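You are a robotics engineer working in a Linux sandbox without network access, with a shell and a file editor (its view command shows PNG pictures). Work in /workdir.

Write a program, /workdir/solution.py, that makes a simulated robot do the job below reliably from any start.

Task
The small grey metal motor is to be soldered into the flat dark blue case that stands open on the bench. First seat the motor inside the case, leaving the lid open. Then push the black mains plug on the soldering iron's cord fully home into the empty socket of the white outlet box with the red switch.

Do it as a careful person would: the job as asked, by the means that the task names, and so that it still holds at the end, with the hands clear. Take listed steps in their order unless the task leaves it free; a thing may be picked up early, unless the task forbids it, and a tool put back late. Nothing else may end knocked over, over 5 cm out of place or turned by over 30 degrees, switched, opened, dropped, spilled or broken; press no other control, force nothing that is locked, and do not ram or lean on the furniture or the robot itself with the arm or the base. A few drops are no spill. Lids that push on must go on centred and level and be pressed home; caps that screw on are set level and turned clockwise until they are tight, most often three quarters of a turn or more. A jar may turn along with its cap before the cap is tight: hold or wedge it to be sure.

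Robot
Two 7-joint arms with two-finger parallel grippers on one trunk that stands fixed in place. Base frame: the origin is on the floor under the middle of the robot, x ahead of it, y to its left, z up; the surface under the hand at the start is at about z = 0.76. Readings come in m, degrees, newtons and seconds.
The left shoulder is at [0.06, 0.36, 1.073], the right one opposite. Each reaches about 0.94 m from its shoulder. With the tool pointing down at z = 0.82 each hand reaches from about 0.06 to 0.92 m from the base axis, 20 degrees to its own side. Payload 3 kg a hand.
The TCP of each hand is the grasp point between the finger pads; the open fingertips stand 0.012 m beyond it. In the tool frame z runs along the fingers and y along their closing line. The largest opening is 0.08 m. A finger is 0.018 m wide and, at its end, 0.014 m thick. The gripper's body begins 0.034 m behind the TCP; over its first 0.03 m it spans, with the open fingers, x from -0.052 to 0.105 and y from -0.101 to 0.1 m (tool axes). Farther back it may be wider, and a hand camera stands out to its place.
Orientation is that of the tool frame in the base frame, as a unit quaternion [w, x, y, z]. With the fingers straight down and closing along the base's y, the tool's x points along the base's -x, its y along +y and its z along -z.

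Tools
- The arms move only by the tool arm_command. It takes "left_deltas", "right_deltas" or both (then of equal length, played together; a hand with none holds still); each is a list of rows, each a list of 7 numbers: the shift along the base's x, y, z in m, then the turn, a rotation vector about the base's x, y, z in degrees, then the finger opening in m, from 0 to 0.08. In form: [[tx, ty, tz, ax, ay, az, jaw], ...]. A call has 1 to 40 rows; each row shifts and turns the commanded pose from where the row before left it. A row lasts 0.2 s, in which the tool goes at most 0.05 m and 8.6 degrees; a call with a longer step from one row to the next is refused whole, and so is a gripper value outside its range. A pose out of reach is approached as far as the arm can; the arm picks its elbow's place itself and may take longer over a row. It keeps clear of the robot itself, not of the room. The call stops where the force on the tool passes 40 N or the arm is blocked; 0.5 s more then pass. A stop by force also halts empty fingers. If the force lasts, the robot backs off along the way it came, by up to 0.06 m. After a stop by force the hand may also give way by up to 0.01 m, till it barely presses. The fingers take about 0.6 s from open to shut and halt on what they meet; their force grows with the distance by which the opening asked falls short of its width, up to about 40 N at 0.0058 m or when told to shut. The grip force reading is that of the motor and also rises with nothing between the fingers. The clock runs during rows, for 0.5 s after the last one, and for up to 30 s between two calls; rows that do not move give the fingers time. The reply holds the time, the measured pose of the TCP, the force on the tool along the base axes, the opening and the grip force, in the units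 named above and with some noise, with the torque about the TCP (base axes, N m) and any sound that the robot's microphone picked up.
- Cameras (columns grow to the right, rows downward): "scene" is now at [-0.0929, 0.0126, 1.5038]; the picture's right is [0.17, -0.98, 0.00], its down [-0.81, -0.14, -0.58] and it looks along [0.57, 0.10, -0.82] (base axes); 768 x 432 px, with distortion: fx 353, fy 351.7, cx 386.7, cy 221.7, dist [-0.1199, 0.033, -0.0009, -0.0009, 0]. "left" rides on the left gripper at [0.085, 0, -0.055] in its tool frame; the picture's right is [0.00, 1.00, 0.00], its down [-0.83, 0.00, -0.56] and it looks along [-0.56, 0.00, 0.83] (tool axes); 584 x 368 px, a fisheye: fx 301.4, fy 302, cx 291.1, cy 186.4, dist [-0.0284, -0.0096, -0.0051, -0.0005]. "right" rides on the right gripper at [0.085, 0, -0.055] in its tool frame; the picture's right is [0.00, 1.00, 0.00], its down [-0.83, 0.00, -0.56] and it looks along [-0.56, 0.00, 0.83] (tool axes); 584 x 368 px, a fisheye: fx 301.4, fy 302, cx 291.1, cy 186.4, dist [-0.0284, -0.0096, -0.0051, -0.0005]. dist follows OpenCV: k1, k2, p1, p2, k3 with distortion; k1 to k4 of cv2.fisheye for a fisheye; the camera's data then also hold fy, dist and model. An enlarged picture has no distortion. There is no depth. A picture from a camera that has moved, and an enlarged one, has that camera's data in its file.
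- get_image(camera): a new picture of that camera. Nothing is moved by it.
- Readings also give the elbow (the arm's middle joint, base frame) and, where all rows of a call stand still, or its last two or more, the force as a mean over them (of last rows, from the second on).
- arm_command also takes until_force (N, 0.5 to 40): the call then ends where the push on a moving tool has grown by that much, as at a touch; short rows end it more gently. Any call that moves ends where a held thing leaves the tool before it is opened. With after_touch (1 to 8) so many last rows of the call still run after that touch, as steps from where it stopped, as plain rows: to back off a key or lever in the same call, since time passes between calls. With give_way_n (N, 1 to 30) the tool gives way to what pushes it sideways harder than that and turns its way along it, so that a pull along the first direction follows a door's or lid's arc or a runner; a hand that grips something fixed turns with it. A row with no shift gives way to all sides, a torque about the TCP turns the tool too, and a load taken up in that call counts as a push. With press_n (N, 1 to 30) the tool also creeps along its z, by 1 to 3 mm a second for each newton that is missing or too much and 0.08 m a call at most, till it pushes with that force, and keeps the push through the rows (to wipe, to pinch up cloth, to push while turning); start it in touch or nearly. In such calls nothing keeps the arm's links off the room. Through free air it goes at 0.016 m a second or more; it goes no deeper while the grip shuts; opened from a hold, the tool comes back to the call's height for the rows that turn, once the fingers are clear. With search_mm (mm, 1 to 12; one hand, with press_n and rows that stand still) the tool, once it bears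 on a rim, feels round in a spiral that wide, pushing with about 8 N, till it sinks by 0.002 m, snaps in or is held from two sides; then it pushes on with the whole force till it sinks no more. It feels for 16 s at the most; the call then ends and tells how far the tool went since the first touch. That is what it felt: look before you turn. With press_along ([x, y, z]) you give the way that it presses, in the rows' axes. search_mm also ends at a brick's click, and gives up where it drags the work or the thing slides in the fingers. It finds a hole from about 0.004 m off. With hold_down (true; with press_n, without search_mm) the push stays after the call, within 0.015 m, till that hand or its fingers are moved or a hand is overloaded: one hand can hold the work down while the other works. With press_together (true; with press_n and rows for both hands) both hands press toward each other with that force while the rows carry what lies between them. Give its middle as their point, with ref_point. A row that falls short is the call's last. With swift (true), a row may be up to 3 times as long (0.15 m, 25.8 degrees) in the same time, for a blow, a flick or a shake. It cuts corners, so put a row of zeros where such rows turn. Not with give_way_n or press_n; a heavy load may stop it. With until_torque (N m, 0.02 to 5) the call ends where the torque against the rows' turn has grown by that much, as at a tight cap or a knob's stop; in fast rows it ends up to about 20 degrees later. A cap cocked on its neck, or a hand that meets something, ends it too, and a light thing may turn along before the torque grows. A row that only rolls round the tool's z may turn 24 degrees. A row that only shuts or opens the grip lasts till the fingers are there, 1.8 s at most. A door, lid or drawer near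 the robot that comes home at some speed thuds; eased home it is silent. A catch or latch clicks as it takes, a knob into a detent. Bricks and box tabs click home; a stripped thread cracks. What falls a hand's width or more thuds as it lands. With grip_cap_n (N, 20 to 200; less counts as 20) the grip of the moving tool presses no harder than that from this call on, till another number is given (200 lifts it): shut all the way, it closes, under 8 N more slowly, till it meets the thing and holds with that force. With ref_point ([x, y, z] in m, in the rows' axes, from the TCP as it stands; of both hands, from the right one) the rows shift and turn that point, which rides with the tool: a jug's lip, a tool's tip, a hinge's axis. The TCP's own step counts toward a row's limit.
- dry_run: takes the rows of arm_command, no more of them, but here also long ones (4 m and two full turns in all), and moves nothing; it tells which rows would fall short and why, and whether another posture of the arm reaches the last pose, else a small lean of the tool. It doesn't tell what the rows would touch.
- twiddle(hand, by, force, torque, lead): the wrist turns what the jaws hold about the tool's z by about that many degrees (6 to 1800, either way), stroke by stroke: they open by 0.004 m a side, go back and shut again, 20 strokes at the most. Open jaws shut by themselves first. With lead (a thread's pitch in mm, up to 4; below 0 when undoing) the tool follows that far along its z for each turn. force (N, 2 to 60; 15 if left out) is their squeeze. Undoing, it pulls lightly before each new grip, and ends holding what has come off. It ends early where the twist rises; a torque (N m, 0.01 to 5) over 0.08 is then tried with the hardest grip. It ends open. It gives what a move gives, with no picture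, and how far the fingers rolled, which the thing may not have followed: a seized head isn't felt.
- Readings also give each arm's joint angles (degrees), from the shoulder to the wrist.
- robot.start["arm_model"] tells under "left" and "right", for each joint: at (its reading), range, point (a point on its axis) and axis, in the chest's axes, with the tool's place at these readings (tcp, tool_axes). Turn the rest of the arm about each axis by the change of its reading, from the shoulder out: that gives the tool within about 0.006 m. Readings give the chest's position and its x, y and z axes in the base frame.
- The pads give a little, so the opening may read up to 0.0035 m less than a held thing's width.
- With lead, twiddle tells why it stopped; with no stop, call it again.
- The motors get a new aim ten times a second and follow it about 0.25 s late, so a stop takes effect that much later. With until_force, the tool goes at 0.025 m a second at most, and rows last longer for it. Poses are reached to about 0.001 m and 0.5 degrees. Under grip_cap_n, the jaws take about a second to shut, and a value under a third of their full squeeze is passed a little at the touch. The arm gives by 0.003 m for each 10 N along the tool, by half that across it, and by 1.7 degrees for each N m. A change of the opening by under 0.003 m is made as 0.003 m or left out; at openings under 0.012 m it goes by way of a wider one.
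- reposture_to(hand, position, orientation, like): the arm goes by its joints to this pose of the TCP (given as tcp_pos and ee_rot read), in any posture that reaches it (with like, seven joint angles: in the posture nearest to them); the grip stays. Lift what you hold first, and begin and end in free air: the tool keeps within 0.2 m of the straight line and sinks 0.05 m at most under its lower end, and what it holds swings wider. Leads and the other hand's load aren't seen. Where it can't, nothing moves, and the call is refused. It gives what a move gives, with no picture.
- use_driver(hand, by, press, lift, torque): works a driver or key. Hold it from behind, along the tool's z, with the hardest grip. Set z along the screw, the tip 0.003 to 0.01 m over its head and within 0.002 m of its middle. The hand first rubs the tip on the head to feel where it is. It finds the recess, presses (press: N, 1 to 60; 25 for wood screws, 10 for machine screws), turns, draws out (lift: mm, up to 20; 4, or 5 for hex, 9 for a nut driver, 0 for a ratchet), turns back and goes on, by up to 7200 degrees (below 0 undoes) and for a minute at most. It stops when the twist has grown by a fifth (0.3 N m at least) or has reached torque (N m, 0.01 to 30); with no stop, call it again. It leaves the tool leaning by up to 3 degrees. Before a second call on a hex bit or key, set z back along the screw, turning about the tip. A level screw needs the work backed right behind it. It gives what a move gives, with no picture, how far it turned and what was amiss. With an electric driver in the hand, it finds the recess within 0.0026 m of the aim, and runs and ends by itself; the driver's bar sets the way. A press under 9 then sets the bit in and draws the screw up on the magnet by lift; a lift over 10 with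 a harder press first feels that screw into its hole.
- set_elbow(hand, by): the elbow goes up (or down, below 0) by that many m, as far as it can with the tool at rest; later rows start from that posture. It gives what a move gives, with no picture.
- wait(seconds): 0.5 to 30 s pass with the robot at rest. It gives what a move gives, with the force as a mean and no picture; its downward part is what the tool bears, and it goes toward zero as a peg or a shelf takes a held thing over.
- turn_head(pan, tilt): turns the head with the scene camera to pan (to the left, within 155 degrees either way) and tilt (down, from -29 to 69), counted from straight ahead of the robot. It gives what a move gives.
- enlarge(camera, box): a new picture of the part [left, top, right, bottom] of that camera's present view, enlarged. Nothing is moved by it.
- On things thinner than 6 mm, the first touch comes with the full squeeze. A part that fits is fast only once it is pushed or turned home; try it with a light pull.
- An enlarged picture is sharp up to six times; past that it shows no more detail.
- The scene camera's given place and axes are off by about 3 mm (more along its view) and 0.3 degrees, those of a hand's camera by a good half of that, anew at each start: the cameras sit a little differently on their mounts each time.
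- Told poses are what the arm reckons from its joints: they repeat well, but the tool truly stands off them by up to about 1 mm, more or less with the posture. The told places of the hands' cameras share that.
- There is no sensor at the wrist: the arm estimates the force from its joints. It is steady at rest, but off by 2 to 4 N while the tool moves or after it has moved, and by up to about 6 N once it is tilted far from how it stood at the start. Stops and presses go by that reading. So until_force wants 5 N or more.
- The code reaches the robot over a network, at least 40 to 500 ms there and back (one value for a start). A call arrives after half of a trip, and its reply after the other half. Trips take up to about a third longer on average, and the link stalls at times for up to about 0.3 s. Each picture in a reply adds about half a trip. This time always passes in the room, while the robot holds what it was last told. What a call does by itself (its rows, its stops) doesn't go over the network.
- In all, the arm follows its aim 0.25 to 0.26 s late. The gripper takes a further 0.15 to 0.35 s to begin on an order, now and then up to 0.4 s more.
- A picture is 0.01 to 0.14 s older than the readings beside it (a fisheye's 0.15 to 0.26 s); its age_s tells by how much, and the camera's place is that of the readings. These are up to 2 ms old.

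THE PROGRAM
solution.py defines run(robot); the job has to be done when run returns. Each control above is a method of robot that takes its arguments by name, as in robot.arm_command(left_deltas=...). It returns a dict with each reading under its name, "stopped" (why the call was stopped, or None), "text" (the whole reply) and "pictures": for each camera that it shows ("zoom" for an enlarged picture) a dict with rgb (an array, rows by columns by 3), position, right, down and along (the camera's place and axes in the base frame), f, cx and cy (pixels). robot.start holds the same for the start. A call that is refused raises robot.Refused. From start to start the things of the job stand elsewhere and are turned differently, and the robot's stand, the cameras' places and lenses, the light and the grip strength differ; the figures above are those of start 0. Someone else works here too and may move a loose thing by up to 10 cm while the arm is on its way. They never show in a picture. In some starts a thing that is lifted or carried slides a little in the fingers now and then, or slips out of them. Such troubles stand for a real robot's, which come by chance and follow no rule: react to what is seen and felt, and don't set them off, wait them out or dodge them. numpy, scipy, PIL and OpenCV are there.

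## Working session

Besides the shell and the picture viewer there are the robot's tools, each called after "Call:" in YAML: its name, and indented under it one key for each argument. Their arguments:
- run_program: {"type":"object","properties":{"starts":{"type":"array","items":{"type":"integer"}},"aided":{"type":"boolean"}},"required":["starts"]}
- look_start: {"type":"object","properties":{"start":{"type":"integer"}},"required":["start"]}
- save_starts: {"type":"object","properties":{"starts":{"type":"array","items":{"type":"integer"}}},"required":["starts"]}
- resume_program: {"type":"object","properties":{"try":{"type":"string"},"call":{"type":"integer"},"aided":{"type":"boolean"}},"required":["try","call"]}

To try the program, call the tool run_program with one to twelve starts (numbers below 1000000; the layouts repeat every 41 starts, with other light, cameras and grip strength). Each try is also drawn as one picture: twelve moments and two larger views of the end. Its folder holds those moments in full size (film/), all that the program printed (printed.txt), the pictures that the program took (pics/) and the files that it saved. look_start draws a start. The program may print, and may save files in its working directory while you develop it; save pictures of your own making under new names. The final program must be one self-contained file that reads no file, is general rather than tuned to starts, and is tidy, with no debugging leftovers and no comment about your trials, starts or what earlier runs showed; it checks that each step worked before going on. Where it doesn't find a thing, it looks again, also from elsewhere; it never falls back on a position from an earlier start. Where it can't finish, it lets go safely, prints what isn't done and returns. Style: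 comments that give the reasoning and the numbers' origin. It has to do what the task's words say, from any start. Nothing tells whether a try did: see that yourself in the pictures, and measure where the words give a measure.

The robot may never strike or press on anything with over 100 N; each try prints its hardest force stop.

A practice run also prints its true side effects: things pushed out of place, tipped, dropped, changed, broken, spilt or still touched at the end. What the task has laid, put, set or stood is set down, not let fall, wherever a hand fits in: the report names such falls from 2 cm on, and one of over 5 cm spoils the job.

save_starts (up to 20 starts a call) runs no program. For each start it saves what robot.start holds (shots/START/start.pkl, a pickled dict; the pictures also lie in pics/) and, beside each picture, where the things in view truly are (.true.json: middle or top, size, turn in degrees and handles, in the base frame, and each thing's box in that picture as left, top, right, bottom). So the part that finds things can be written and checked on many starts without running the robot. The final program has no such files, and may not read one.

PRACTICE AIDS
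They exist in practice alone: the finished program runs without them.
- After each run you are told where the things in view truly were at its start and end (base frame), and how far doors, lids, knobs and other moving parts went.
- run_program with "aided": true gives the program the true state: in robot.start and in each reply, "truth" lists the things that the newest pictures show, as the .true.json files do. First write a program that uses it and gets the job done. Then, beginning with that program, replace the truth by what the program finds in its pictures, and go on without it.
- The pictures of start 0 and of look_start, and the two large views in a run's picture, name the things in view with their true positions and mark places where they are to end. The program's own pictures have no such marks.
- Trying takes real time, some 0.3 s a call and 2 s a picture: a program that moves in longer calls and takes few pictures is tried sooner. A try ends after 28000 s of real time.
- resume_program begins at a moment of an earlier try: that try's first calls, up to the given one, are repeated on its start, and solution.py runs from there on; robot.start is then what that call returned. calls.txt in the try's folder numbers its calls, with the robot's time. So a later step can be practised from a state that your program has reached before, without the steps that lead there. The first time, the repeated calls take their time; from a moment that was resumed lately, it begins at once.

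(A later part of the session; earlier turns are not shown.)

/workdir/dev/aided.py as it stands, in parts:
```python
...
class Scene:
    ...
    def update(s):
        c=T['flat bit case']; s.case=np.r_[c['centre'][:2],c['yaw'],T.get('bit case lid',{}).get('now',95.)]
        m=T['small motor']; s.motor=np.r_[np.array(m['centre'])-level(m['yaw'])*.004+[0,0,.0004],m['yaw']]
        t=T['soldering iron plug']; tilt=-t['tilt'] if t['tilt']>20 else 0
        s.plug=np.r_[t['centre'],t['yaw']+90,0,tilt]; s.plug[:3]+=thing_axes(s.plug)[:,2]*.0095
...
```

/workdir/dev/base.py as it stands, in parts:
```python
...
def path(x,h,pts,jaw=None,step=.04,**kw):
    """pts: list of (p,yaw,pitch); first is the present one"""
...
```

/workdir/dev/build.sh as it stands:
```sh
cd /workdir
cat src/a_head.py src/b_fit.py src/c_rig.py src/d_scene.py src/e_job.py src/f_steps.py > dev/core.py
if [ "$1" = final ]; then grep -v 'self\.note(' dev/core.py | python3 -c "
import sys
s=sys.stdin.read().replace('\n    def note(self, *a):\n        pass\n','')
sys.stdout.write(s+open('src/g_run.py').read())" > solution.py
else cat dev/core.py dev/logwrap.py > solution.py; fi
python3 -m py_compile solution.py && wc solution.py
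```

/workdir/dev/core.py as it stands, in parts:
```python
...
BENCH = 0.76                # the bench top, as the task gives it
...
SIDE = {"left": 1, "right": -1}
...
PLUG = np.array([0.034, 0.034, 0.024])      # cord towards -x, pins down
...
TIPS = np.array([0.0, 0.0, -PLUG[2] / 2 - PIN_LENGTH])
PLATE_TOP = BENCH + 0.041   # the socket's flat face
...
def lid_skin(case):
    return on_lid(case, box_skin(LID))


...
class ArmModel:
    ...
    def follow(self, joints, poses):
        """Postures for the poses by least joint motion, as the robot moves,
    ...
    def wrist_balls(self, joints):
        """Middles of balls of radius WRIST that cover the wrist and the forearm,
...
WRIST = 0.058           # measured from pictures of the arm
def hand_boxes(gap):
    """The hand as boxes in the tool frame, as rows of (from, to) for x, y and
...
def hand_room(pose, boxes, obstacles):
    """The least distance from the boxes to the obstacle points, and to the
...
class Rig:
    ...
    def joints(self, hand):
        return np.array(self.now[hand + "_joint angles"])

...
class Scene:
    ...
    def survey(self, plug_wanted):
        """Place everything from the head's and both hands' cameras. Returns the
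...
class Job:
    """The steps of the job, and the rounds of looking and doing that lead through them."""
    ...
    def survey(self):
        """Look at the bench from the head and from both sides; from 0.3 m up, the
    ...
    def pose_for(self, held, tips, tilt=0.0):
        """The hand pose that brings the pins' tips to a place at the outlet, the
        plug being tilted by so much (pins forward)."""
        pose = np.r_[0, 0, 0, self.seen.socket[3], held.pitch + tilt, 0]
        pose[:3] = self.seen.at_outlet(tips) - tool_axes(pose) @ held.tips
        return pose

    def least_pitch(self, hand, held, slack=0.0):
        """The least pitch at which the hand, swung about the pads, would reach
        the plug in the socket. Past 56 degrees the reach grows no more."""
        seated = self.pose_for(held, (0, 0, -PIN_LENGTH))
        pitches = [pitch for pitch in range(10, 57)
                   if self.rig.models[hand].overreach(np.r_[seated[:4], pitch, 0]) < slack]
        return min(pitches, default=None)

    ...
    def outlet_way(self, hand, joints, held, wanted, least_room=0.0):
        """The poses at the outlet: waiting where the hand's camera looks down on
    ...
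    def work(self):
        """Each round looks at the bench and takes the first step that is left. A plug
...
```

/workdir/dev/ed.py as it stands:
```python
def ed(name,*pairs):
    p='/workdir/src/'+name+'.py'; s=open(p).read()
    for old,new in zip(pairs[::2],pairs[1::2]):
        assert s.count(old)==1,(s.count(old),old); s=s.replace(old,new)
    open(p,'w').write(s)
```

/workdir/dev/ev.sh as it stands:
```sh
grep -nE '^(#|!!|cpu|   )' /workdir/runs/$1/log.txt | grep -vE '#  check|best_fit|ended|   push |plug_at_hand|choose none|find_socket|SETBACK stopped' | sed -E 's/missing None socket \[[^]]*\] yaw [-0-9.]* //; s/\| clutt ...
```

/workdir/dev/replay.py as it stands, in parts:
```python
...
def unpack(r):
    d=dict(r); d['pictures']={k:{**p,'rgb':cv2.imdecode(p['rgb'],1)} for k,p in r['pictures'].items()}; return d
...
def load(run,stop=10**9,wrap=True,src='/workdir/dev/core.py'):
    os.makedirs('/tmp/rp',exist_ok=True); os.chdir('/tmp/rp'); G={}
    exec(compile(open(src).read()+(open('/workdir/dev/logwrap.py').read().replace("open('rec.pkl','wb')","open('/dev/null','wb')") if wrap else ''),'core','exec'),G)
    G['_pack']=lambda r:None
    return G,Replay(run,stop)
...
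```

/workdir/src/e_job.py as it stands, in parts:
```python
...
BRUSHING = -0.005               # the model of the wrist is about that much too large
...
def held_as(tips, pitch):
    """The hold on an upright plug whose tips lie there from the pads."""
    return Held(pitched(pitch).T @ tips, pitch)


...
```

View /workdir/runs/030_start38/film.png

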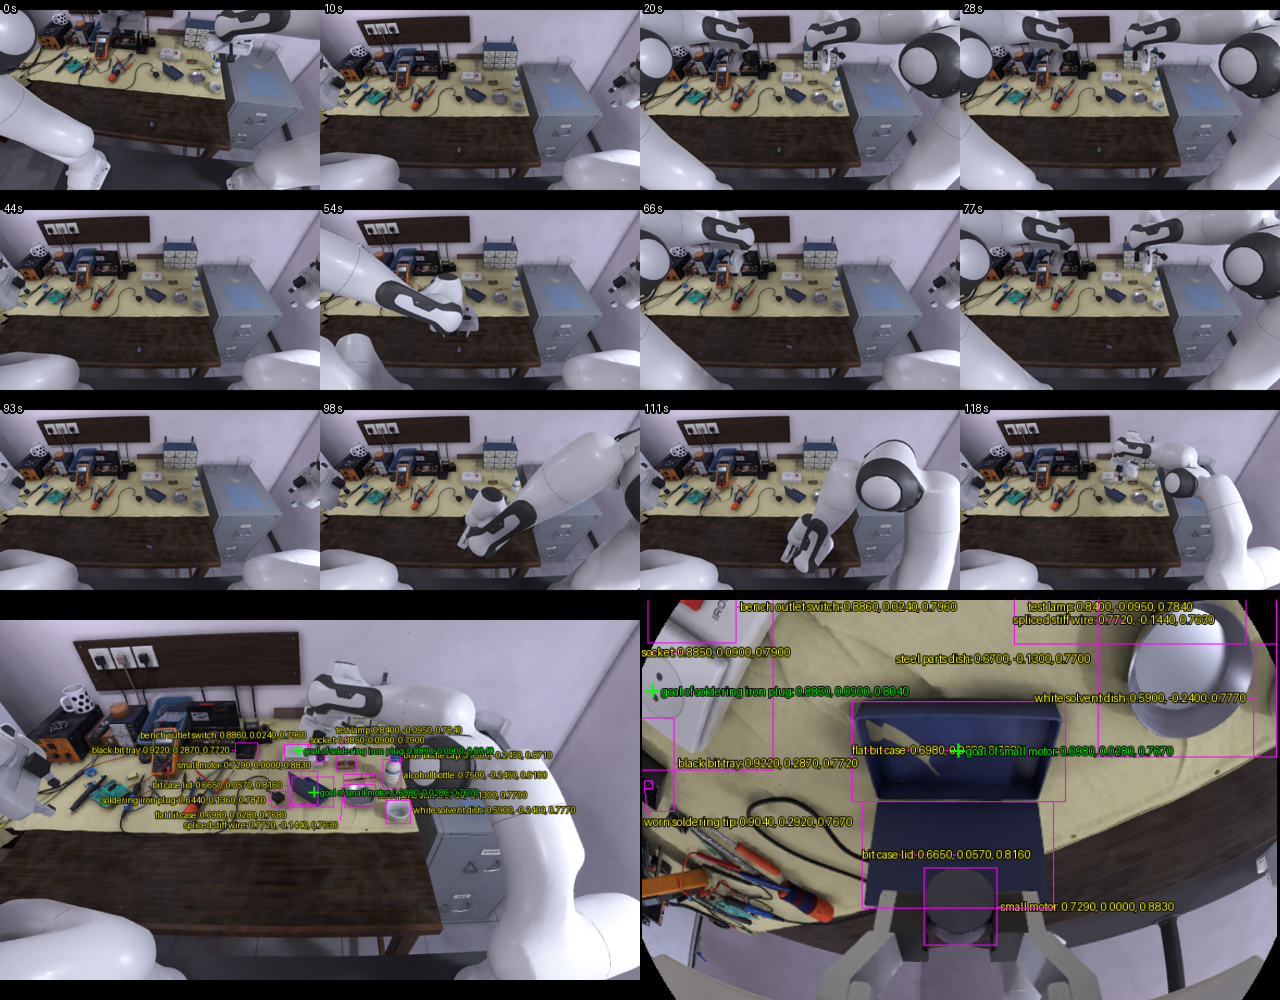

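```bash
cd /workdir && python3 - <<'E'
import sys; sys.path.insert(0,'/workdir/dev')
from replay import *
G,R=load('028_start52',wrap=False)
print(set((c,k,v['rgb'].shape) for c,kw,r in R.R[:60] if not isinstance(r,str) for k,v in unpack(r)['pictures'].items()), np.__version__)
G['Job'].note=lambda *a:None
J=G['Job'](R); J.survey()
s=J.seen.close_shots['plug'][0]
print({k:(v.dtype,v.shape,v.base is not None) for k,v in {**vars(s),**s.looks}.items() if hasattr(v,'dtype') and v.ndim>1})
E
grep -n "\.light\|\.red\b\|\.cool\|\.shade\|\.looks\|rgb" src/*.py | cut -c1-170
```

```text
{('enlarge', 'zoom', (584, 584, 3)), ('start', 'left', (368, 584, 3)), ('get_image', 'right', (368, 584, 3)), ('start', 'right', (368, 584, 3)), ('enlarge', 'zoom', (435, 768, 3)), ('get_image', 'scene', (432, 768, 3)), ('get_image', 'left', (368, 584, 3)), ('start', 'scene', (432, 768, 3))} 2.3.5
{'light': (dtype('float32'), (584, 584), True), 'red': (dtype('float64'), (584, 584), False), 'cool': (dtype('float64'), (584, 584), False), 'shade': (dtype('float32'), (584, 584), False), 'case': (dtype('float64'), (584, 584), False), 'plug': (dtype('float64'), (584, 584), False), 'motor': (dtype('float64'), (584, 584), False)}
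src/b_fit.py:3:def log_colours(rgb):
src/b_fit.py:6:    red, green, blue = np.moveaxis(np.log(rgb + 2.0), -1, 0)
src/b_fit.py:46:        self.light, red, blue = log_colours(cv2.GaussianBlur(picture["rgb"].astype(np.float32), (0, 0), 1))
src/b_fit.py:47:        self.red, self.cool = red - tint[0], blue - tint[1]
src/b_fit.py:48:        dull = ndimage.grey_opening(self.light, round(0.008 / self.pixel) | 1)      # without the shiny pins
src/b_fit.py:49:        self.shade = (ndimage.grey_closing(dull, round(0.06 / self.pixel) | 1, mode="nearest") - self.light).clip(0)
src/b_fit.py:50:        grey, not_blue = self.cool - self.red.clip(0), np.clip((0.7 - self.cool) / 0.2, 0, 1)
src/b_fit.py:51:        self.looks = {"case": self.cool.clip(0, 0.5),
src/b_fit.py:52:                      "plug": (grey + 0.4 * self.shade).clip(0, 0.8) * not_blue,
src/b_fit.py:53:                      "motor": (grey + 0.2 * self.shade).clip(0, 0.5) * not_blue}
src/b_fit.py:169:            offsets, clear = find_edges(shot, shot.looks[thing], spots, normals, reach)
src/d_scene.py:32:    colours = np.array([sample_image(picture, image, spots) for image in log_colours(picture["rgb"])])
src/d_scene.py:41:    light = np.nan_to_num(shot.at(shot.light, spots), nan=9)
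src/d_scene.py:83:        size, middle = np.array(shot.light.shape[::-1]) - 1, project(shot.picture, target)
src/d_scene.py:145:            white = (np.abs(whole.cool - 0.27) < 0.15) & (whole.light > np.median(whole.light))
src/d_scene.py:146:            red, white = (np.nan_to_num(whole.at(image * 1.0, spots)) for image in (whole.red > 0.5, white))
src/d_scene.py:170:            values = shot.at((shot.cool > 0.5) * 1.0 if thing == "case" else shot.looks[thing], spots)
src/d_scene.py:273:        foreign = [(shot.cool > 0.24) | (np.abs(shot.red - 0.1) > 0.27) | (shot.shade > 0.9) for shot in shots]
src/d_scene.py:277:        low, grey = cells[:, :, :6], [(shot.looks["plug"] > 0.22) & (shot.shade > 0.35) for shot in shots]
```

```bash
cd /workdir && python3 - <<'E'
import sys; sys.path.insert(0,'/workdir/dev')
from ed import ed
ed('b_fit','return np.array([(red + green + blue) / 3, red - green, blue - red])','return (red + green + blue) / 3, red - green, blue - red')
ed('d_scene','''    return np.median(colours[1:, colours[0] > np.nanpercentile(colours[0], 65)], axis=1)
''','''    return np.median(colours[1:, colours[0] > np.nanpercentile(colours[0], 65)], axis=1).astype(np.float32)
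''','''        middle = np.array([self.socket[0] - 0.3, self.socket[1], BENCH])
''','''        self.close_shots = {}
        middle = np.array([self.socket[0] - 0.3, self.socket[1], BENCH])
''')
E
bash dev/build.sh && cp dev/core.py dev/cores/031.py; python3 dev/t_mem.py 028_start52
```

```text
 1756 11221 92768 solution.py
base 43
with records 127 records MB 38
6 enlarge hwm 158 rss 158
7 dry_run hwm 245 rss 131
23 dry_run hwm 329 rss 243
Setback: stopped in row 9 (right hand): the held thing left the tool; the commanded pose is now the measured one
59 dry_run hwm 352 rss 282
Setback: stopped in row 3 (left hand): the held thing left the tool; the commanded pose is now the measured one
Setback: stopped in row 12 (left hand): the held thing left the tool; the commanded pose is now the measured one
Done.
end 252 352
```

Call:
run_program:
  starts: [34]
  aided: true

```text
start 34: the program ran to its end; ended at 1368 s after 1509 calls; force stops 0; side effects: none; picture: runs/031_start34/film.png
truly, at the start (base frame, m): small motor middle [0.475, 0.347, 0.77], turned -59.0 degrees; flat bit case middle [0.751, 0.132, 0.768], turned -64.0 degrees; soldering iron plug middle [0.644, 0.173, 0.781], turned 26.0 degrees; socket middle [0.935, 0.09, 0.79], turned -90.0 degrees; blue bottle cap middle [0.8, -0.245, 0.871], turned -90.0 degrees; white solvent dish middle [0.64, -0.24, 0.777], turned -90.0 degrees; steel parts dish middle [0.72, -0.13, 0.77], turned -90.0 degrees; alcohol bottle middle [0.8, -0.245, 0.818], turned -90.0 degrees; large screwdriver middle [0.76, 0.385, 0.771], turned -15.0 degrees; soldering iron cord middle [0.677, 0.321, 0.767]; spliced stiff wire middle [0.822, -0.144, 0.763], turned -82.0 degrees; wire nippers middle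 [0.758, 0.437, 0.767], turned 5.0 degrees; nipper handle middle [0.766, 0.39, 0.778], turned to 29.8 degrees (shut 0.0, open 30.0); bit case lid middle [0.732, 0.171, 0.816], turned to 95.0 degrees (shut 0.0, open 95.0); small screwdriver middle [0.783, 0.342, 0.767], turned -18.0 degrees; test lamp middle [0.89, -0.095, 0.784], turned -85.0 degrees
truly, at the end (base frame, m): flat bit case middle [0.722, 0.183, 0.768], turned -53.0 degrees; soldering iron plug middle [0.935, 0.09, 0.804], turned -90.0 degrees; socket middle [0.935, 0.09, 0.79], turned -90.0 degrees; white solvent dish middle [0.64, -0.24, 0.777], turned -90.0 degrees; soldering iron cord middle [0.701, 0.288, 0.783]; large screwdriver middle [0.76, 0.391, 0.771], turned -20.0 degrees; blue bottle cap middle [0.8, -0.245, 0.871], turned -90.0 degrees; steel parts dish middle [0.72, -0.13, 0.77], turned -90.0 degrees; bit case lid middle [0.72, 0.186, 0.794], turned to 23.6 degrees (shut 0.0, open 95.0); nipper handle middle [0.745, 0.366, 0.774], turned to 29.8 degrees (shut 0.0, open 30.0); wire nippers middle [0.748, 0.414, 0.77], turned -8.0 degrees; alcohol bottle middle [0.8, -0.245, 0.818], turned -90.0 degrees; small screwdriver middle [0.783, 0.341, 0.767], turned -17.0 degrees; spliced stiff wire middle [0.822, -0.144, 0.763], turned -82.0 degrees; red test probe middle [0.821, 0.412, 0.769], turned -134.0 degrees; black meter lead middle [0.723, 0.581, 0.763]
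truly, parts that move: nipper handle turns from 0 (shut) to 30 (open) degrees: 29.8 at the start, 29.8 to 29.8 on the way, 29.8 at the end; bit case lid turns from 0 (shut) to 95 (open) degrees: 95 at the start, 23.6 to 95 on the way, 23.6 at the end; iron temperature wheel turns from -125 (shut) to 125 (open) degrees: 25 at the start, 25 to 25 on the way, 25 at the end; tweezer leaf turns from 0 (shut) to 3 (open) degrees: 3.2 at the start, 3.2 to 3.2 on the way, 3.2 at the end; bench outlet switch turns from -12 (shut) to 12 (open) degrees: -12 at the start, -12 to -12 on the way, -12 at the end; stand solder reel turns from -720 (shut) to 720 (open) degrees: 0 at the start, 0 to 0 on the way, 0 at the end; cells drawer slides from 0 (shut) to 105 (open) mm: 0 at the start, 0 to 0 on the way, 0 at the end; sleeves drawer slides from 0 (shut) to 105 (open) mm: 0 at the start, 0 to 0 on the way, 0 at the end
pushed 0.804 True; Setback: found no way to the lid
Setback: found no way to the lid
Setback: the fingers didn't close on the motor as they should
Setback: the motor isn't where it was
Setback: the motor isn't where it was
Setback: the motor isn't to be seen
Setback: the motor isn't where it was
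Setback: found no way to take the motor
Setback: the motor isn't where it was
Setback: the motor isn't where it was
Setback: the motor isn't to be seen
Setback: the motor isn't where it was
Not done, as last seen: the lid isn't fully open; the motor isn't seated in the case
```

```bash
cd /workdir && bash dev/ev.sh 031_start34 | cut -c1-170 | head -90
```

```text
9:# survey | M [1.3, 2.8, 0.4] yaw -0.5 tilt 1/0 | P [1.9, 2.2, 0.5] yaw -0.1 tilt -1,-0/0 
13:# choose left 1.72 0.04 [301. -20.] [271. -20.] aside None 2.0s
17:# choose left 1.60 0.04 [301. -20.] [271. -20.] aside None 1.7s
38:# survey | M [3.2, 2.6, 0.9] yaw -2.2 tilt 9/28 | P [1.9, 1.8, 0.5] yaw -0.0 tilt 0,-0/0 
42:# choose left 3.27 0.05 [-62.  15.] [-62.  15.] aside 15 0.3s
46:# choose left 3.15 0.05 [-62.  15.] [-62.  15.] aside 15 0.4s
54:# choose left -4.02 0.0 False [-62.  15.] aside None 0.1s
66:# survey | M [3.2, -1.4, 2.9] yaw -2.9 tilt 8/95 | P [1.1, 2.7, 0.4] yaw -0.8 tilt -1,6/6 
70:# choose left 3.12 0.05 [118.   0.] [118.   0.] aside -5 0.3s
74:# choose left 3.00 0.05 [118.   0.] [118.   0.] aside -5 0.3s
82:# choose left -4.16 0.0 False [119.  -5.] aside None 0.1s
94:# survey | M [3.1, 0.8, 2.3] yaw -6.3 tilt 10/90 | P [1.0, 2.5, 0.0] yaw -0.5 tilt -1,15/16 
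98:# choose left 3.12 0.05 [126.   0.] [126.   0.] aside -15 0.3s
102:# choose left 3.00 0.05 [126.   0.] [126.   0.] aside -15 0.2s
110:# choose left -4.16 0.0 False [126. -15.] aside None 0.1s
122:# survey | M [2.3, 0.6, 2.5] yaw -9.5 tilt 11/92 | P [1.0, 2.3, 0.1] yaw -0.2 tilt -1,15/14 
126:# choose left 3.12 0.05 [133.   0.] [133.   0.] aside -15 0.3s
130:# choose left 3.00 0.05 [133.   0.] [133.   0.] aside -15 0.2s
138:# choose left -4.16 0.0 False [133. -15.] aside None 0.1s
150:# survey | M [2.4, 2.3, -0.1] yaw 0.9 tilt -3/104 | P [1.7, 1.7, 0.1] yaw -0.7 tilt -1,14/14 
154:# choose left 3.12 0.05 [139.   0.] [139.   0.] aside -15 0.3s
158:# choose left 3.00 0.05 [139.   0.] [139.   0.] aside -15 0.2s
166:# choose left -4.16 0.0 False [139. -15.] aside None 0.1s
178:# survey | M [0.2, 4.0, 0.9] yaw 1.1 tilt -2/121 | P [0.3, 2.1, -0.1] yaw -0.2 tilt -0,14/14 
182:# choose left 3.12 0.05 [-36.   0.] [-36.   0.] aside 15 0.3s
186:# choose left 3.00 0.05 [-36.   0.] [-36.   0.] aside 15 0.2s
194:# choose left -4.16 0.0 False [-36.  15.] aside None 0.1s
206:# survey | M [1.5, 1.4, 0.6] yaw -1.0 tilt -1/135 | P [2.6, 0.4, 1.0] yaw -0.6 tilt -0,12/14 
210:# choose left 3.12 0.05 [149.   0.] [149.   0.] aside -10 0.3s
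214:# choose left 3.00 0.05 [149.   0.] [149.   0.] aside -15 0.2s
222:# choose left -4.16 0.0 False [150. -15.] aside None 0.1s
234:# survey | M [6.0, -3.3, 1.1] yaw -2.5 tilt -0/135 | P [1.8, 1.3, 0.5] yaw -0.5 tilt -0,11/13 
238:# choose left 3.12 0.05 [154.   0.] [154.   0.] aside -10 0.3s
242:# choose left 3.00 0.05 [154.   0.] [154.   0.] aside -15 0.2s
250:# choose left -4.16 0.0 False [154. -15.] aside None 0.1s
263:# survey | M [1.9, 1.7, 0.6] yaw -1.4 tilt -1/135 | P [1.8, 1.1, 0.6] yaw -0.2 tilt 0,12/13 
267:# choose left 3.12 0.05 [-20.   0.] [-20.   0.] aside 10 0.3s
271:# choose left 3.00 0.05 [-20.   0.] [-20.   0.] aside 15 0.2s
279:# choose left -4.16 0.0 False [-20.  15.] aside None 0.1s
291:# survey | M [1.7, 2.0, 0.6] yaw -1.3 tilt -1/135 | P [1.8, 1.2, 0.7] yaw -0.7 tilt -1,12/13 
295:# choose left 1.61 0.05 [162.  17.] [-0. 51.] aside None 0.9s
299:# choose left 1.49 0.05 [162.  17.] [-0. 51.] aside None 0.7s
313:# held_plug tips [11.5, 0.1, 36.3] pitch 4.3
324:# held_plug tips [-1.8, 0.1, 36.8] pitch 23.3
333:# held_plug tips [-17.3, 0.6, 33.4] pitch 43.4
343:# held_plug tips [-21.7, 0.2, 30.6] pitch 50.4
347:   enter 0.0 0.00
358:   pushed 1.0
371:# survey missing motor
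381:# survey missing motor
391:# survey | M [134.1, 175.1, -2.9] yaw -115.3 tilt 3/135 | P [3.4, 0.7, -0.2] yaw 0.2 tilt 1,1/0 
396:# open_lid [] SETBACK found no way to the lid
406:# survey missing motor
416:# survey missing motor
426:# survey | M [140.4, 170.7, -3.3] yaw 64.9 tilt -3/135 | P [3.6, 0.8, -0.3] yaw 0.2 tilt 1,1/0 
431:# open_lid [] SETBACK found no way to the lid
441:# survey missing motor
451:# survey missing motor
461:# survey | M [134.9, 175.0, -3.1] yaw -114.8 tilt 2/135 | P [3.5, 0.6, -0.1] yaw 0.2 tilt 1,1/0 
468:# choose left 0.32 0.04 [149. -20.] [149. -20.] aside -20.0 0.1s
475:# choose left 0.20 0.04 [149. -20.] [149. -20.] aside -20.0 0.1s
482:# seat_motor [] SETBACK the fingers didn't close on the motor as they should
495:# survey missing motor
505:# survey missing motor
515:# survey | M [146.0, 170.7, -4.0] yaw 68.8 tilt -0/135 | P [3.5, 0.7, -0.1] yaw 0.2 tilt 1,1/0 
522:# choose left 0.36 0.04 [-27.  30.] [-27.  30.] aside 30.0 0.1s
525:# look_closely ['left', 'motor'] SETBACK the motor isn't where it was
526:# seat_motor [] SETBACK the motor isn't where it was
536:# survey missing motor
546:# survey missing motor
556:# survey | M [146.0, 170.5, -4.0] yaw 68.5 tilt 0/135 | P [3.2, 0.7, -0.1] yaw 0.2 tilt 1,1/0 
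563:# choose left 0.36 0.04 [-27.  30.] [-27.  30.] aside 30.0 0.1s
566:# look_closely ['left', 'motor'] SETBACK the motor isn't where it was
567:# seat_motor [] SETBACK the motor isn't where it was
577:# survey missing motor
587:# survey | M [0.3, -7.4, 1.4] yaw 175.1 tilt -4/135 | P [2.2, 1.3, -0.2] yaw -0.0 tilt 1,0/0 
603:# survey missing motor
613:# survey missing motor
623:# survey missing motor
624:# survey [] SETBACK the motor isn't to be seen
634:# survey missing motor
644:# survey missing motor
654:# survey | M [138.6, 174.3, -3.8] yaw -111.0 tilt 0/135 | P [3.6, 0.8, -0.0] yaw 0.2 tilt 1,1/0 
661:# choose left 0.36 0.04 [-27.  30.] [-27.  30.] aside 30.0 0.1s
664:# look_closely ['left', 'motor'] SETBACK the motor isn't where it was
665:# seat_motor [] SETBACK the motor isn't where it was
675:# survey | M [185.6, -123.5, 37.3] yaw -173.1 tilt 1/135 | P [2.9, 1.0, -0.2] yaw 0.1 tilt 0,1/0 
683:# seat_motor [] SETBACK found no way to take the motor
693:# survey missing motor
703:# survey missing motor
```

View /workdir/runs/031_start34/film.png

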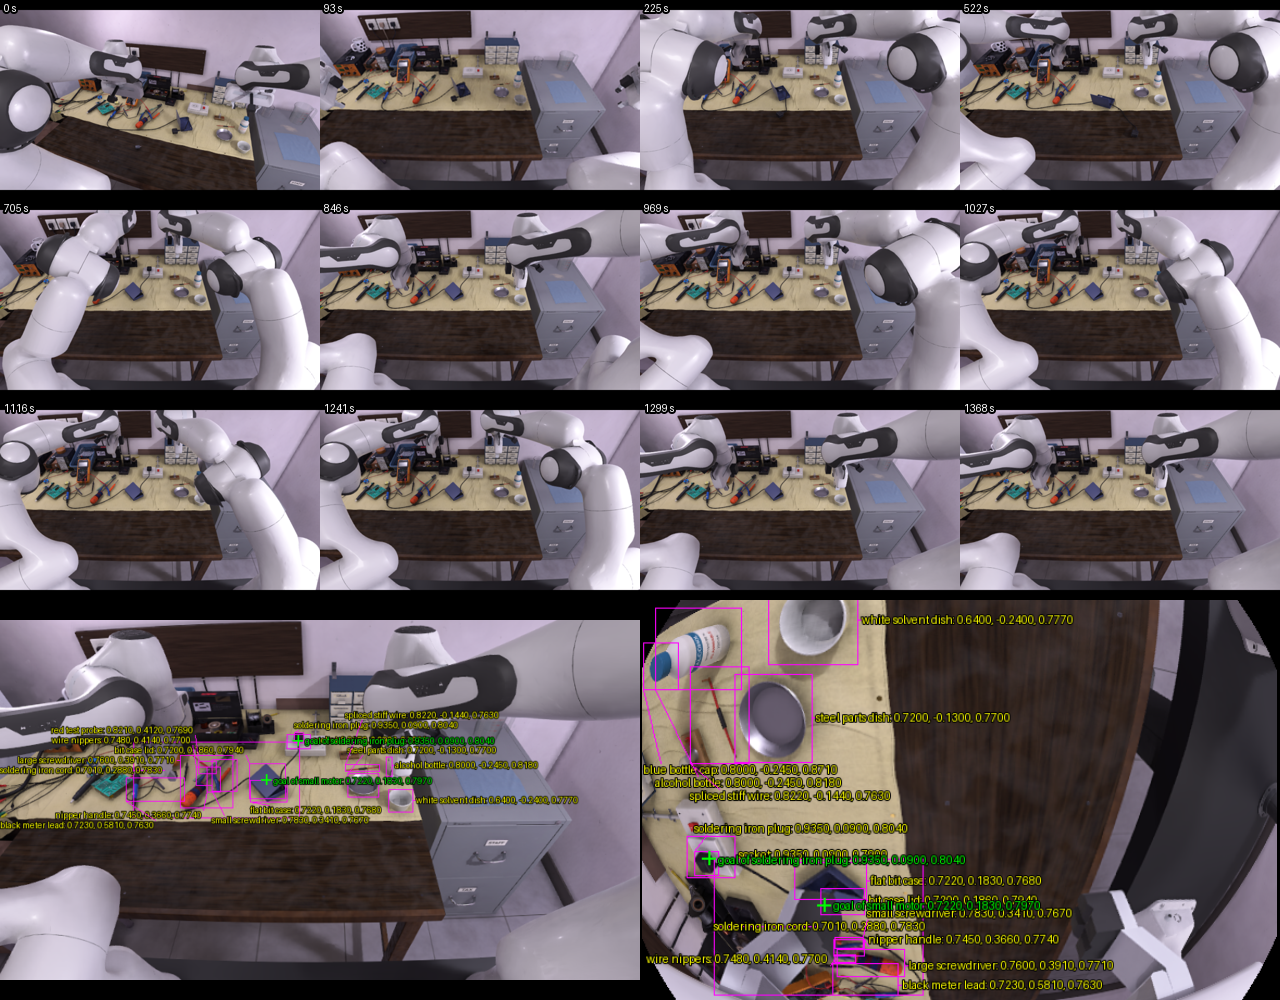

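```bash
cd /workdir && cat > dev/t34.py <<'E'
import sys; sys.path.insert(0,'/workdir/dev')
from replay import *
G,R=load(sys.argv[1],wrap=False,src=f'/workdir/dev/cores/{sys.argv[1][:3]}.py'); globals().update({k:v for k,v in G.items() if not k.startswith('__')})
Job.note=lambda *a:None
class Stop(BaseException): pass
def pp(s,*a,**k): raise Stop
orig=Job.plug_plan; Job.plug_plan=pp
J=Job(R)
try: J.work()
except Stop: pass
print(R.i,'socket',J.seen.socket.round(3),'case',J.seen.case.round(3),'plug',J.seen.plug.round(3))
import pickle
st=dict(start={k:v for k,v in R.start.items() if k!='pictures'},now={k:v for k,v in J.rig.now.items() if k!='pictures'},heading=J.rig.heading,
  seen={k:getattr(J.seen,k) for k in ('socket','case','plug','motor','cord','clutter')})
pickle.dump(st,open(f'/workdir/dev/state_{sys.argv[1]}.pkl','wb'))
for hand in SIDE:
    for body in ([0.008,0,-0.003],[0.013,0,-0.004]):
        print(hand,body,J.least_pitch(hand,held_as(np.array(body)+TIPS,0)))
hand='left'; body=np.array([0.013,0,-0.004]); least=J.least_pitch(hand,held_as(body+TIPS,0))
m=J.rig.models[hand]
posture=m.posture(J.pose_for(held_as(body+TIPS,least),(-0.06,0,0.03))); print(posture.round())
tr=G['try_routes']
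def spy(model,joints,routes,boxes,obs):
    r=tr(model,joints,routes,boxes,obs); print('  rooms',r[1].round(4))
    for route in routes:
        j=joints[None]; out=[]
        for p in route:
            j,miss=model.follow(j,p[None]); j,miss=model.follow(j,p[None]); b=model.wrist_balls(j)[0]
            d=np.linalg.norm(b[:,None]-obs,axis=2).min(1)-WRIST
            out.append(f'{hand_room(p,boxes[0],obs)*1e3:.0f}/{d.min()*1e3:.0f}({d.argmin()})/{miss[0]*1e3:.1f}')
        print('    ',' '.join(out))
    return r
G['try_routes']=spy
for pitch in (0,15,30,least+4):
    print('pitch',pitch); J.outlet_way(hand,posture,held_as(body+TIPS,pitch),least+4)
E
python3 dev/t34.py 031_start34; grep -n "def held_as" -B2 -A22 src/*.py | cut -c1-150 | head -50
```

```text
63 socket [ 0.938  0.092  0.801 -0.169] case [7.53000e-01 1.34000e-01 2.96138e+02 9.41390e+01] plug [ 6.46000e-01  1.75000e-01  7.91000e-01  1.17969e+02  6.40000e-02
 -2.93000e-01]
left [0.008, 0, -0.003] None
left [0.013, 0, -0.004] 47
right [0.008, 0, -0.003] None
right [0.013, 0, -0.004] None
[  28.   59.  -18.   75.  -38.    5. -118.]
pitch 0
  rooms [-0.0064 -0.0056 -0.0003 -0.0062]
     17/0(2)/0.1 4/19(1)/0.0 8/-7(2)/0.0 17/1(2)/0.1 13/-7(2)/0.0 30/-18(2)/0.2 30/-26(2)/0.0
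     16/6(2)/0.3 2/13(2)/0.1 7/-5(2)/0.0 16/11(2)/0.1 16/-3(2)/0.0 30/-19(2)/0.2 30/-27(2)/0.0
     30/7(2)/0.1 27/28(1)/0.0 30/5(2)/0.0 30/5(2)/0.1 30/-5(2)/0.0 30/-17(2)/0.1 30/-25(2)/0.0
     30/24(2)/0.0 4/19(1)/0.0 8/-7(2)/0.0 30/25(2)/0.0 30/-3(2)/0.0 30/-17(2)/0.2 30/-24(2)/0.0
pitch 15
  rooms [-0.0009 -0.0007 -0.0031 -0.0026]
     17/0(2)/0.1 -2/-3(2)/0.0 8/-6(2)/0.0 17/0(2)/0.1 13/-8(2)/0.0 30/-17(2)/0.2 30/-24(2)/0.0
     16/6(2)/0.3 -7/0(2)/0.0 7/-7(2)/0.0 16/7(2)/0.1 16/-6(2)/0.0 30/-17(2)/0.2 30/-25(2)/0.0
     30/7(2)/0.1 19/2(1)/0.0 30/7(2)/0.0 30/6(2)/0.1 30/-3(2)/0.0 30/-16(2)/0.1 30/-23(2)/0.0
     30/24(2)/0.0 -2/-3(2)/0.1 8/-6(2)/0.0 30/24(2)/0.0 30/-3(2)/0.0 30/-16(2)/0.2 30/-23(2)/0.0
pitch 30
  rooms [-0.001  -0.0019 -0.003  -0.0041]
     17/0(2)/0.1 3/-5(2)/0.0 8/-6(2)/0.0 17/0(2)/0.1 13/-8(2)/0.0 30/-17(2)/0.2 30/-24(2)/0.0
     16/6(2)/0.3 -2/-3(2)/0.0 7/-7(2)/0.0 16/7(2)/0.1 16/-6(2)/0.0 30/-17(2)/0.2 30/-25(2)/0.0
     30/7(2)/0.1 25/5(1)/0.0 30/7(2)/0.0 30/6(2)/0.1 30/-3(2)/0.0 30/-16(2)/0.1 30/-23(2)/0.0
     30/24(2)/0.0 3/-4(2)/0.1 8/-6(2)/0.0 30/24(2)/0.0 30/-3(2)/0.0 30/-16(2)/0.2 30/-23(2)/0.0
pitch 51
  rooms [-0.002  -0.0015 -0.0029 -0.0024]
     17/0(2)/0.1 17/0(2)/0.1 17/0(2)/0.1 17/0(2)/0.1 13/-8(2)/0.0 30/-16(2)/0.2 30/-24(2)/0.0
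     16/6(2)/0.3 16/6(2)/0.3 16/6(2)/0.3 16/6(2)/0.3 16/-7(2)/0.0 30/-17(2)/0.2 30/-24(2)/0.0
     30/7(2)/0.1 30/7(2)/0.1 30/7(2)/0.1 30/7(2)/0.1 30/-3(2)/0.0 30/-16(2)/0.1 30/-23(2)/0.0
     30/24(2)/0.0 30/24(2)/0.0 30/24(2)/0.0 30/24(2)/0.0 30/-2(2)/0.0 30/-16(2)/0.2 30/-23(2)/0.0
src/e_job.py-68-
src/e_job.py-69-
src/e_job.py:70:def held_as(tips, pitch):
src/e_job.py-71-    """The hold on an upright plug whose tips lie there from the pads."""
src/e_job.py-72-    return Held(pitched(pitch).T @ tips, pitch)
src/e_job.py-73-
src/e_job.py-74-
src/e_job.py-75-def swung(held, pitch):
src/e_job.py-76-    """The hold after the plug has swung between the pads to that pitch."""
src/e_job.py-77-    return Held(turn("y", held.pitch - pitch) @ held.tips, pitch)
src/e_job.py-78-
src/e_job.py-79-
```

```bash
cd /workdir && sed -n 61,69p src/e_job.py && python3 - <<'E'
import sys; sys.path.insert(0,'/workdir/dev')
from ed import ed
ed('f_steps','''    def outlet_way(self, hand, joints, held, wanted, least_room=0.0):
        """The poses at the outlet: waiting where the hand's camera looks down on
        the holes, swinging the plug to the wanted pitch, and coming in low over
        the plate, whose edge then holds the cord back. They are shifted aside or
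        up if the lid is in the way; None if that doesn't give the least room."""
''','''    def outlet_way(self, hand, joints, held, wanted, case, least_room=0.0):
        """The poses at the outlet: waiting where the hand's camera looks down on
        the holes, swinging the plug to the wanted pitch, and coming in low over
        the plate, whose edge then holds the cord back. They are shifted aside or
        up if the case's lid is in the way; None if that doesn't give the least room."""
''','[hand_boxes(PLUG[1])] * len(ways), lid_skin(self.seen.case))[1]','[hand_boxes(PLUG[1])] * len(ways), lid_skin(case))[1]',
'''        for hand in SIDE:
            body = np.array([0.008, 0, -0.003])         # the plug's middle from the pads
            if (self.least_pitch(hand, held_as(body + TIPS, 0)) or 90) > 36:
                body = np.array([0.013, 0, -0.004])
            least = self.least_pitch(hand, held_as(body + TIPS, 0))
            if least is None:
                continue
            there = self.pose_for(held_as(body + TIPS, least), (-0.06, 0, 0.03))
            posture = self.rig.models[hand].posture(there)
            for pitch in''','''        for hand, body, least, posture in self.plugging_hands():
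            for pitch in''',
'''        """The fingers close along the line of the pins, on the plug's rear half,
        which adds to the reach. The hand comes from the cord's side: the cord
        then leaves the socket towards the robot and stays from under the plug."""
''','''        """The fingers close along the line of the pins. The hand comes from the cord's
        side: the cord then leaves the socket towards the robot and stays from under the plug."""
''',
'''self.outlet_way(hand, posture, held_as(body + TIPS, pitch), wanted)''','''self.outlet_way(hand, posture, held_as(body + TIPS, pitch), wanted, self.seen.case)''',
'''held, wanted, BRUSHING)''','''held, wanted, self.seen.case, BRUSHING)''',
'''    def swing_arc(self''','''    def plugging_hands(self):
        """Each hand that reaches the socket, with the plug's middle from its pads (a hold
        on the rear half adds to the reach), its least pitch, and the arm's posture there."""
        for hand in SIDE:
            body = np.array([0.008, 0, -0.003])
            if (self.least_pitch(hand, held_as(body + TIPS, 0)) or 90) > 36:
                body = np.array([0.013, 0, -0.004])
            least = self.least_pitch(hand, held_as(body + TIPS, 0))
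            if least is not None:
                there = self.pose_for(held_as(body + TIPS, least), (-0.06, 0, 0.03))
                yield hand, body, least, self.rig.models[hand].posture(there)

    def socket_free(self, case, hands, room=0.0):
        """Whether a case there lets one of those hands by with a plug that was picked up steeply."""
        return any(self.outlet_way(hand, posture, held_as(body + TIPS, 10), least + 4, case, room)
                   for hand, body, least, posture in hands)

    def swing_arc(self''')
E
bash dev/build.sh; cat > dev/state.py <<'E'
import sys,pickle,numpy as np
G={}; exec(compile(open('/workdir/dev/core.py').read(),'core','exec'),G); globals().update({k:v for k,v in G.items() if not k.startswith('__')})
class Fake:
    class Refused(Exception): pass
    def dry_run(s,**k): return {'text':''}
def job(name):
    st=pickle.load(open(f'/workdir/dev/state_{name}.pkl','rb')); R=Fake(); R.start=st['start']; J=Job(R); J.rig.now=st['now']; J.rig.heading=st['heading']
    vars(J.seen).update(st['seen']); return J
E
cat > dev/t_free.py <<'E'
from state import *
import glob,time
J=job('031_start34'); case=J.seen.case.copy(); hands=list(J.plugging_hands()); t=time.time()
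for turn_ in (0,-25,25):
    print('turn',turn_)
    for dx in np.arange(0.075,-0.08,-0.015):
        print(f'{dx:6.3f}',''.join(' #' if not J.socket_free(case+[dx,dy,turn_,0],hands) else ' o' if not J.socket_free(case+[dx,dy,turn_,0],hands,0.008) else ' .' for dy in np.arange(0.075,-0.08,-0.015)))
print(time.time()-t)
L={}
for f in sorted(glob.glob('/workdir/runs/0[12]*/rec.pkl')):
    n=int(f.split('start')[1].split('/')[0])%41
    if n in L: continue
    T={}
    with open(f,'rb') as fh:
        for _ in range(14):
            try: r=pickle.load(fh)[2]
            except Exception: break
            if not isinstance(r,str): T.update({t['name']:t for t in r.get('truth',[]) or []})
    if 'socket' in T and 'flat bit case' in T: L[n]=(*T['socket']['centre'][:2],*T['flat bit case']['centre'][:2],T['flat bit case']['yaw'])
L.update({30:(.885,-.06,.559,-.09,149),31:(.885,.09,.611,.143,-142),32:(.885,-.01,.572,-.096,-41),33:(.885,.04,.56,-.038,-169),34:(.935,.09,.751,.132,-64),35:(.885,-.01,.726,-.086,19),36:(.885,.04,.618,.149,-166),37:(.885,.04,.547,.013,-161),38:(.885,.09,.698,.028,-41),39:(.885,-.01,.742,-.064,95),40:(.885,.04,.541,-.075,161)})
pickle.dump(L,open('/workdir/dev/layouts.pkl','wb'))
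for n,(sx,sy,cx,cy,yaw) in sorted(L.items()):
    J.seen.socket=np.array([sx,sy,PLATE_TOP,0]); hands=list(J.plugging_hands()); c=np.array([cx,cy,yaw,95.])
    room=max([r for r in (-0.02,-0.01,-0.005,0,0.005,0.01,0.02) if J.socket_free(c,hands,r)],default=-1)
    if room<0.02 or sx>0.9: print(n,sx,sy,c,[(h[0],h[2]) for h in hands],room)
print(len(L))
E
cd dev && python3 t_free.py
```

```text
def pad_lift(pitch):
    """How high the pads' middle must be for the lowest corner of the 18 mm
    pads to stay 3 mm over what the thing lies on."""
    angle = np.radians(abs(pitch))
    return 0.009 * (np.cos(angle) + np.sin(angle)) + 0.003


 1764 11292 93298 solution.py
turn 0
 0.075  . . . . o # # # # # #
 0.060  . . . o # # # # # # #
 0.045  . . . # # # # # # # #
 0.030  . . o # # # # # # # #
 0.015  . . . # # # # # # # #
 0.000  . . . o # # # # # # #
-0.015  . . . o # # # # # # #
-0.030  . . . . # # # # # # #
-0.045  . . . . # # # # # # #
-0.060  . . . . o # # # # # #
-0.075  . . . . o # # # # # #
turn -25
 0.075  . . . . # # # # # # #
 0.060  . . . . # # # # # # #
 0.045  . . . . # # # # # # #
 0.030  . . . . # # # # # # #
 0.015  . . . . o # # # # # #
 0.000  . . . . o # # # # # #
-0.015  . . . . o # # # # # #
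-0.030  . . . . o # # # # # #
-0.045  . . . . . # # # # # #
-0.060  . . . . . # # # # # #
-0.075  . . . . . # # # # # #
turn 25
 0.075  . . o o # # # # # # #
 0.060  . o # # # # # # # # #
 0.045  . # # # # # # # # # #
 0.030  o # # # # # # # # # #
 0.015  o # # # # # # # # # #
 0.000  . o # # # # # # # # #
-0.015  . o # # # # # # # # #
-0.030  . o # # # # # # # # #
-0.045  . . # # # # # # # # #
-0.060  . . o # # # # # # # #
-0.075  . . o # # # # # # # #
10.167662620544434
17 0.935 -0.11 [ 7.42e-01 -1.55e-01  1.67e+02  9.50e+01] [('right', 38)] -0.005
21 0.885 0.04 [ 6.94e-01 -1.70e-02 -1.46e+02  9.50e+01] [('left', 28), ('right', 53)] 0
22 0.885 -0.06 [ 6.87e-01 -1.14e-01 -1.24e+02  9.50e+01] [('right', 24)] 0.01
23 0.935 0.09 [7.99e-01 5.10e-02 6.60e+01 9.50e+01] [('left', 44)] 0
24 0.935 0.09 [  0.662   0.207 -31.     95.   ] [('left', 44)] 0.02
34 0.935 0.09 [  0.751   0.132 -64.     95.   ] [('left', 44)] -0.005
39 0.885 -0.01 [ 7.42e-01 -6.40e-02  9.50e+01  9.50e+01] [('left', 38), ('right', 35)] 0.005
41
```

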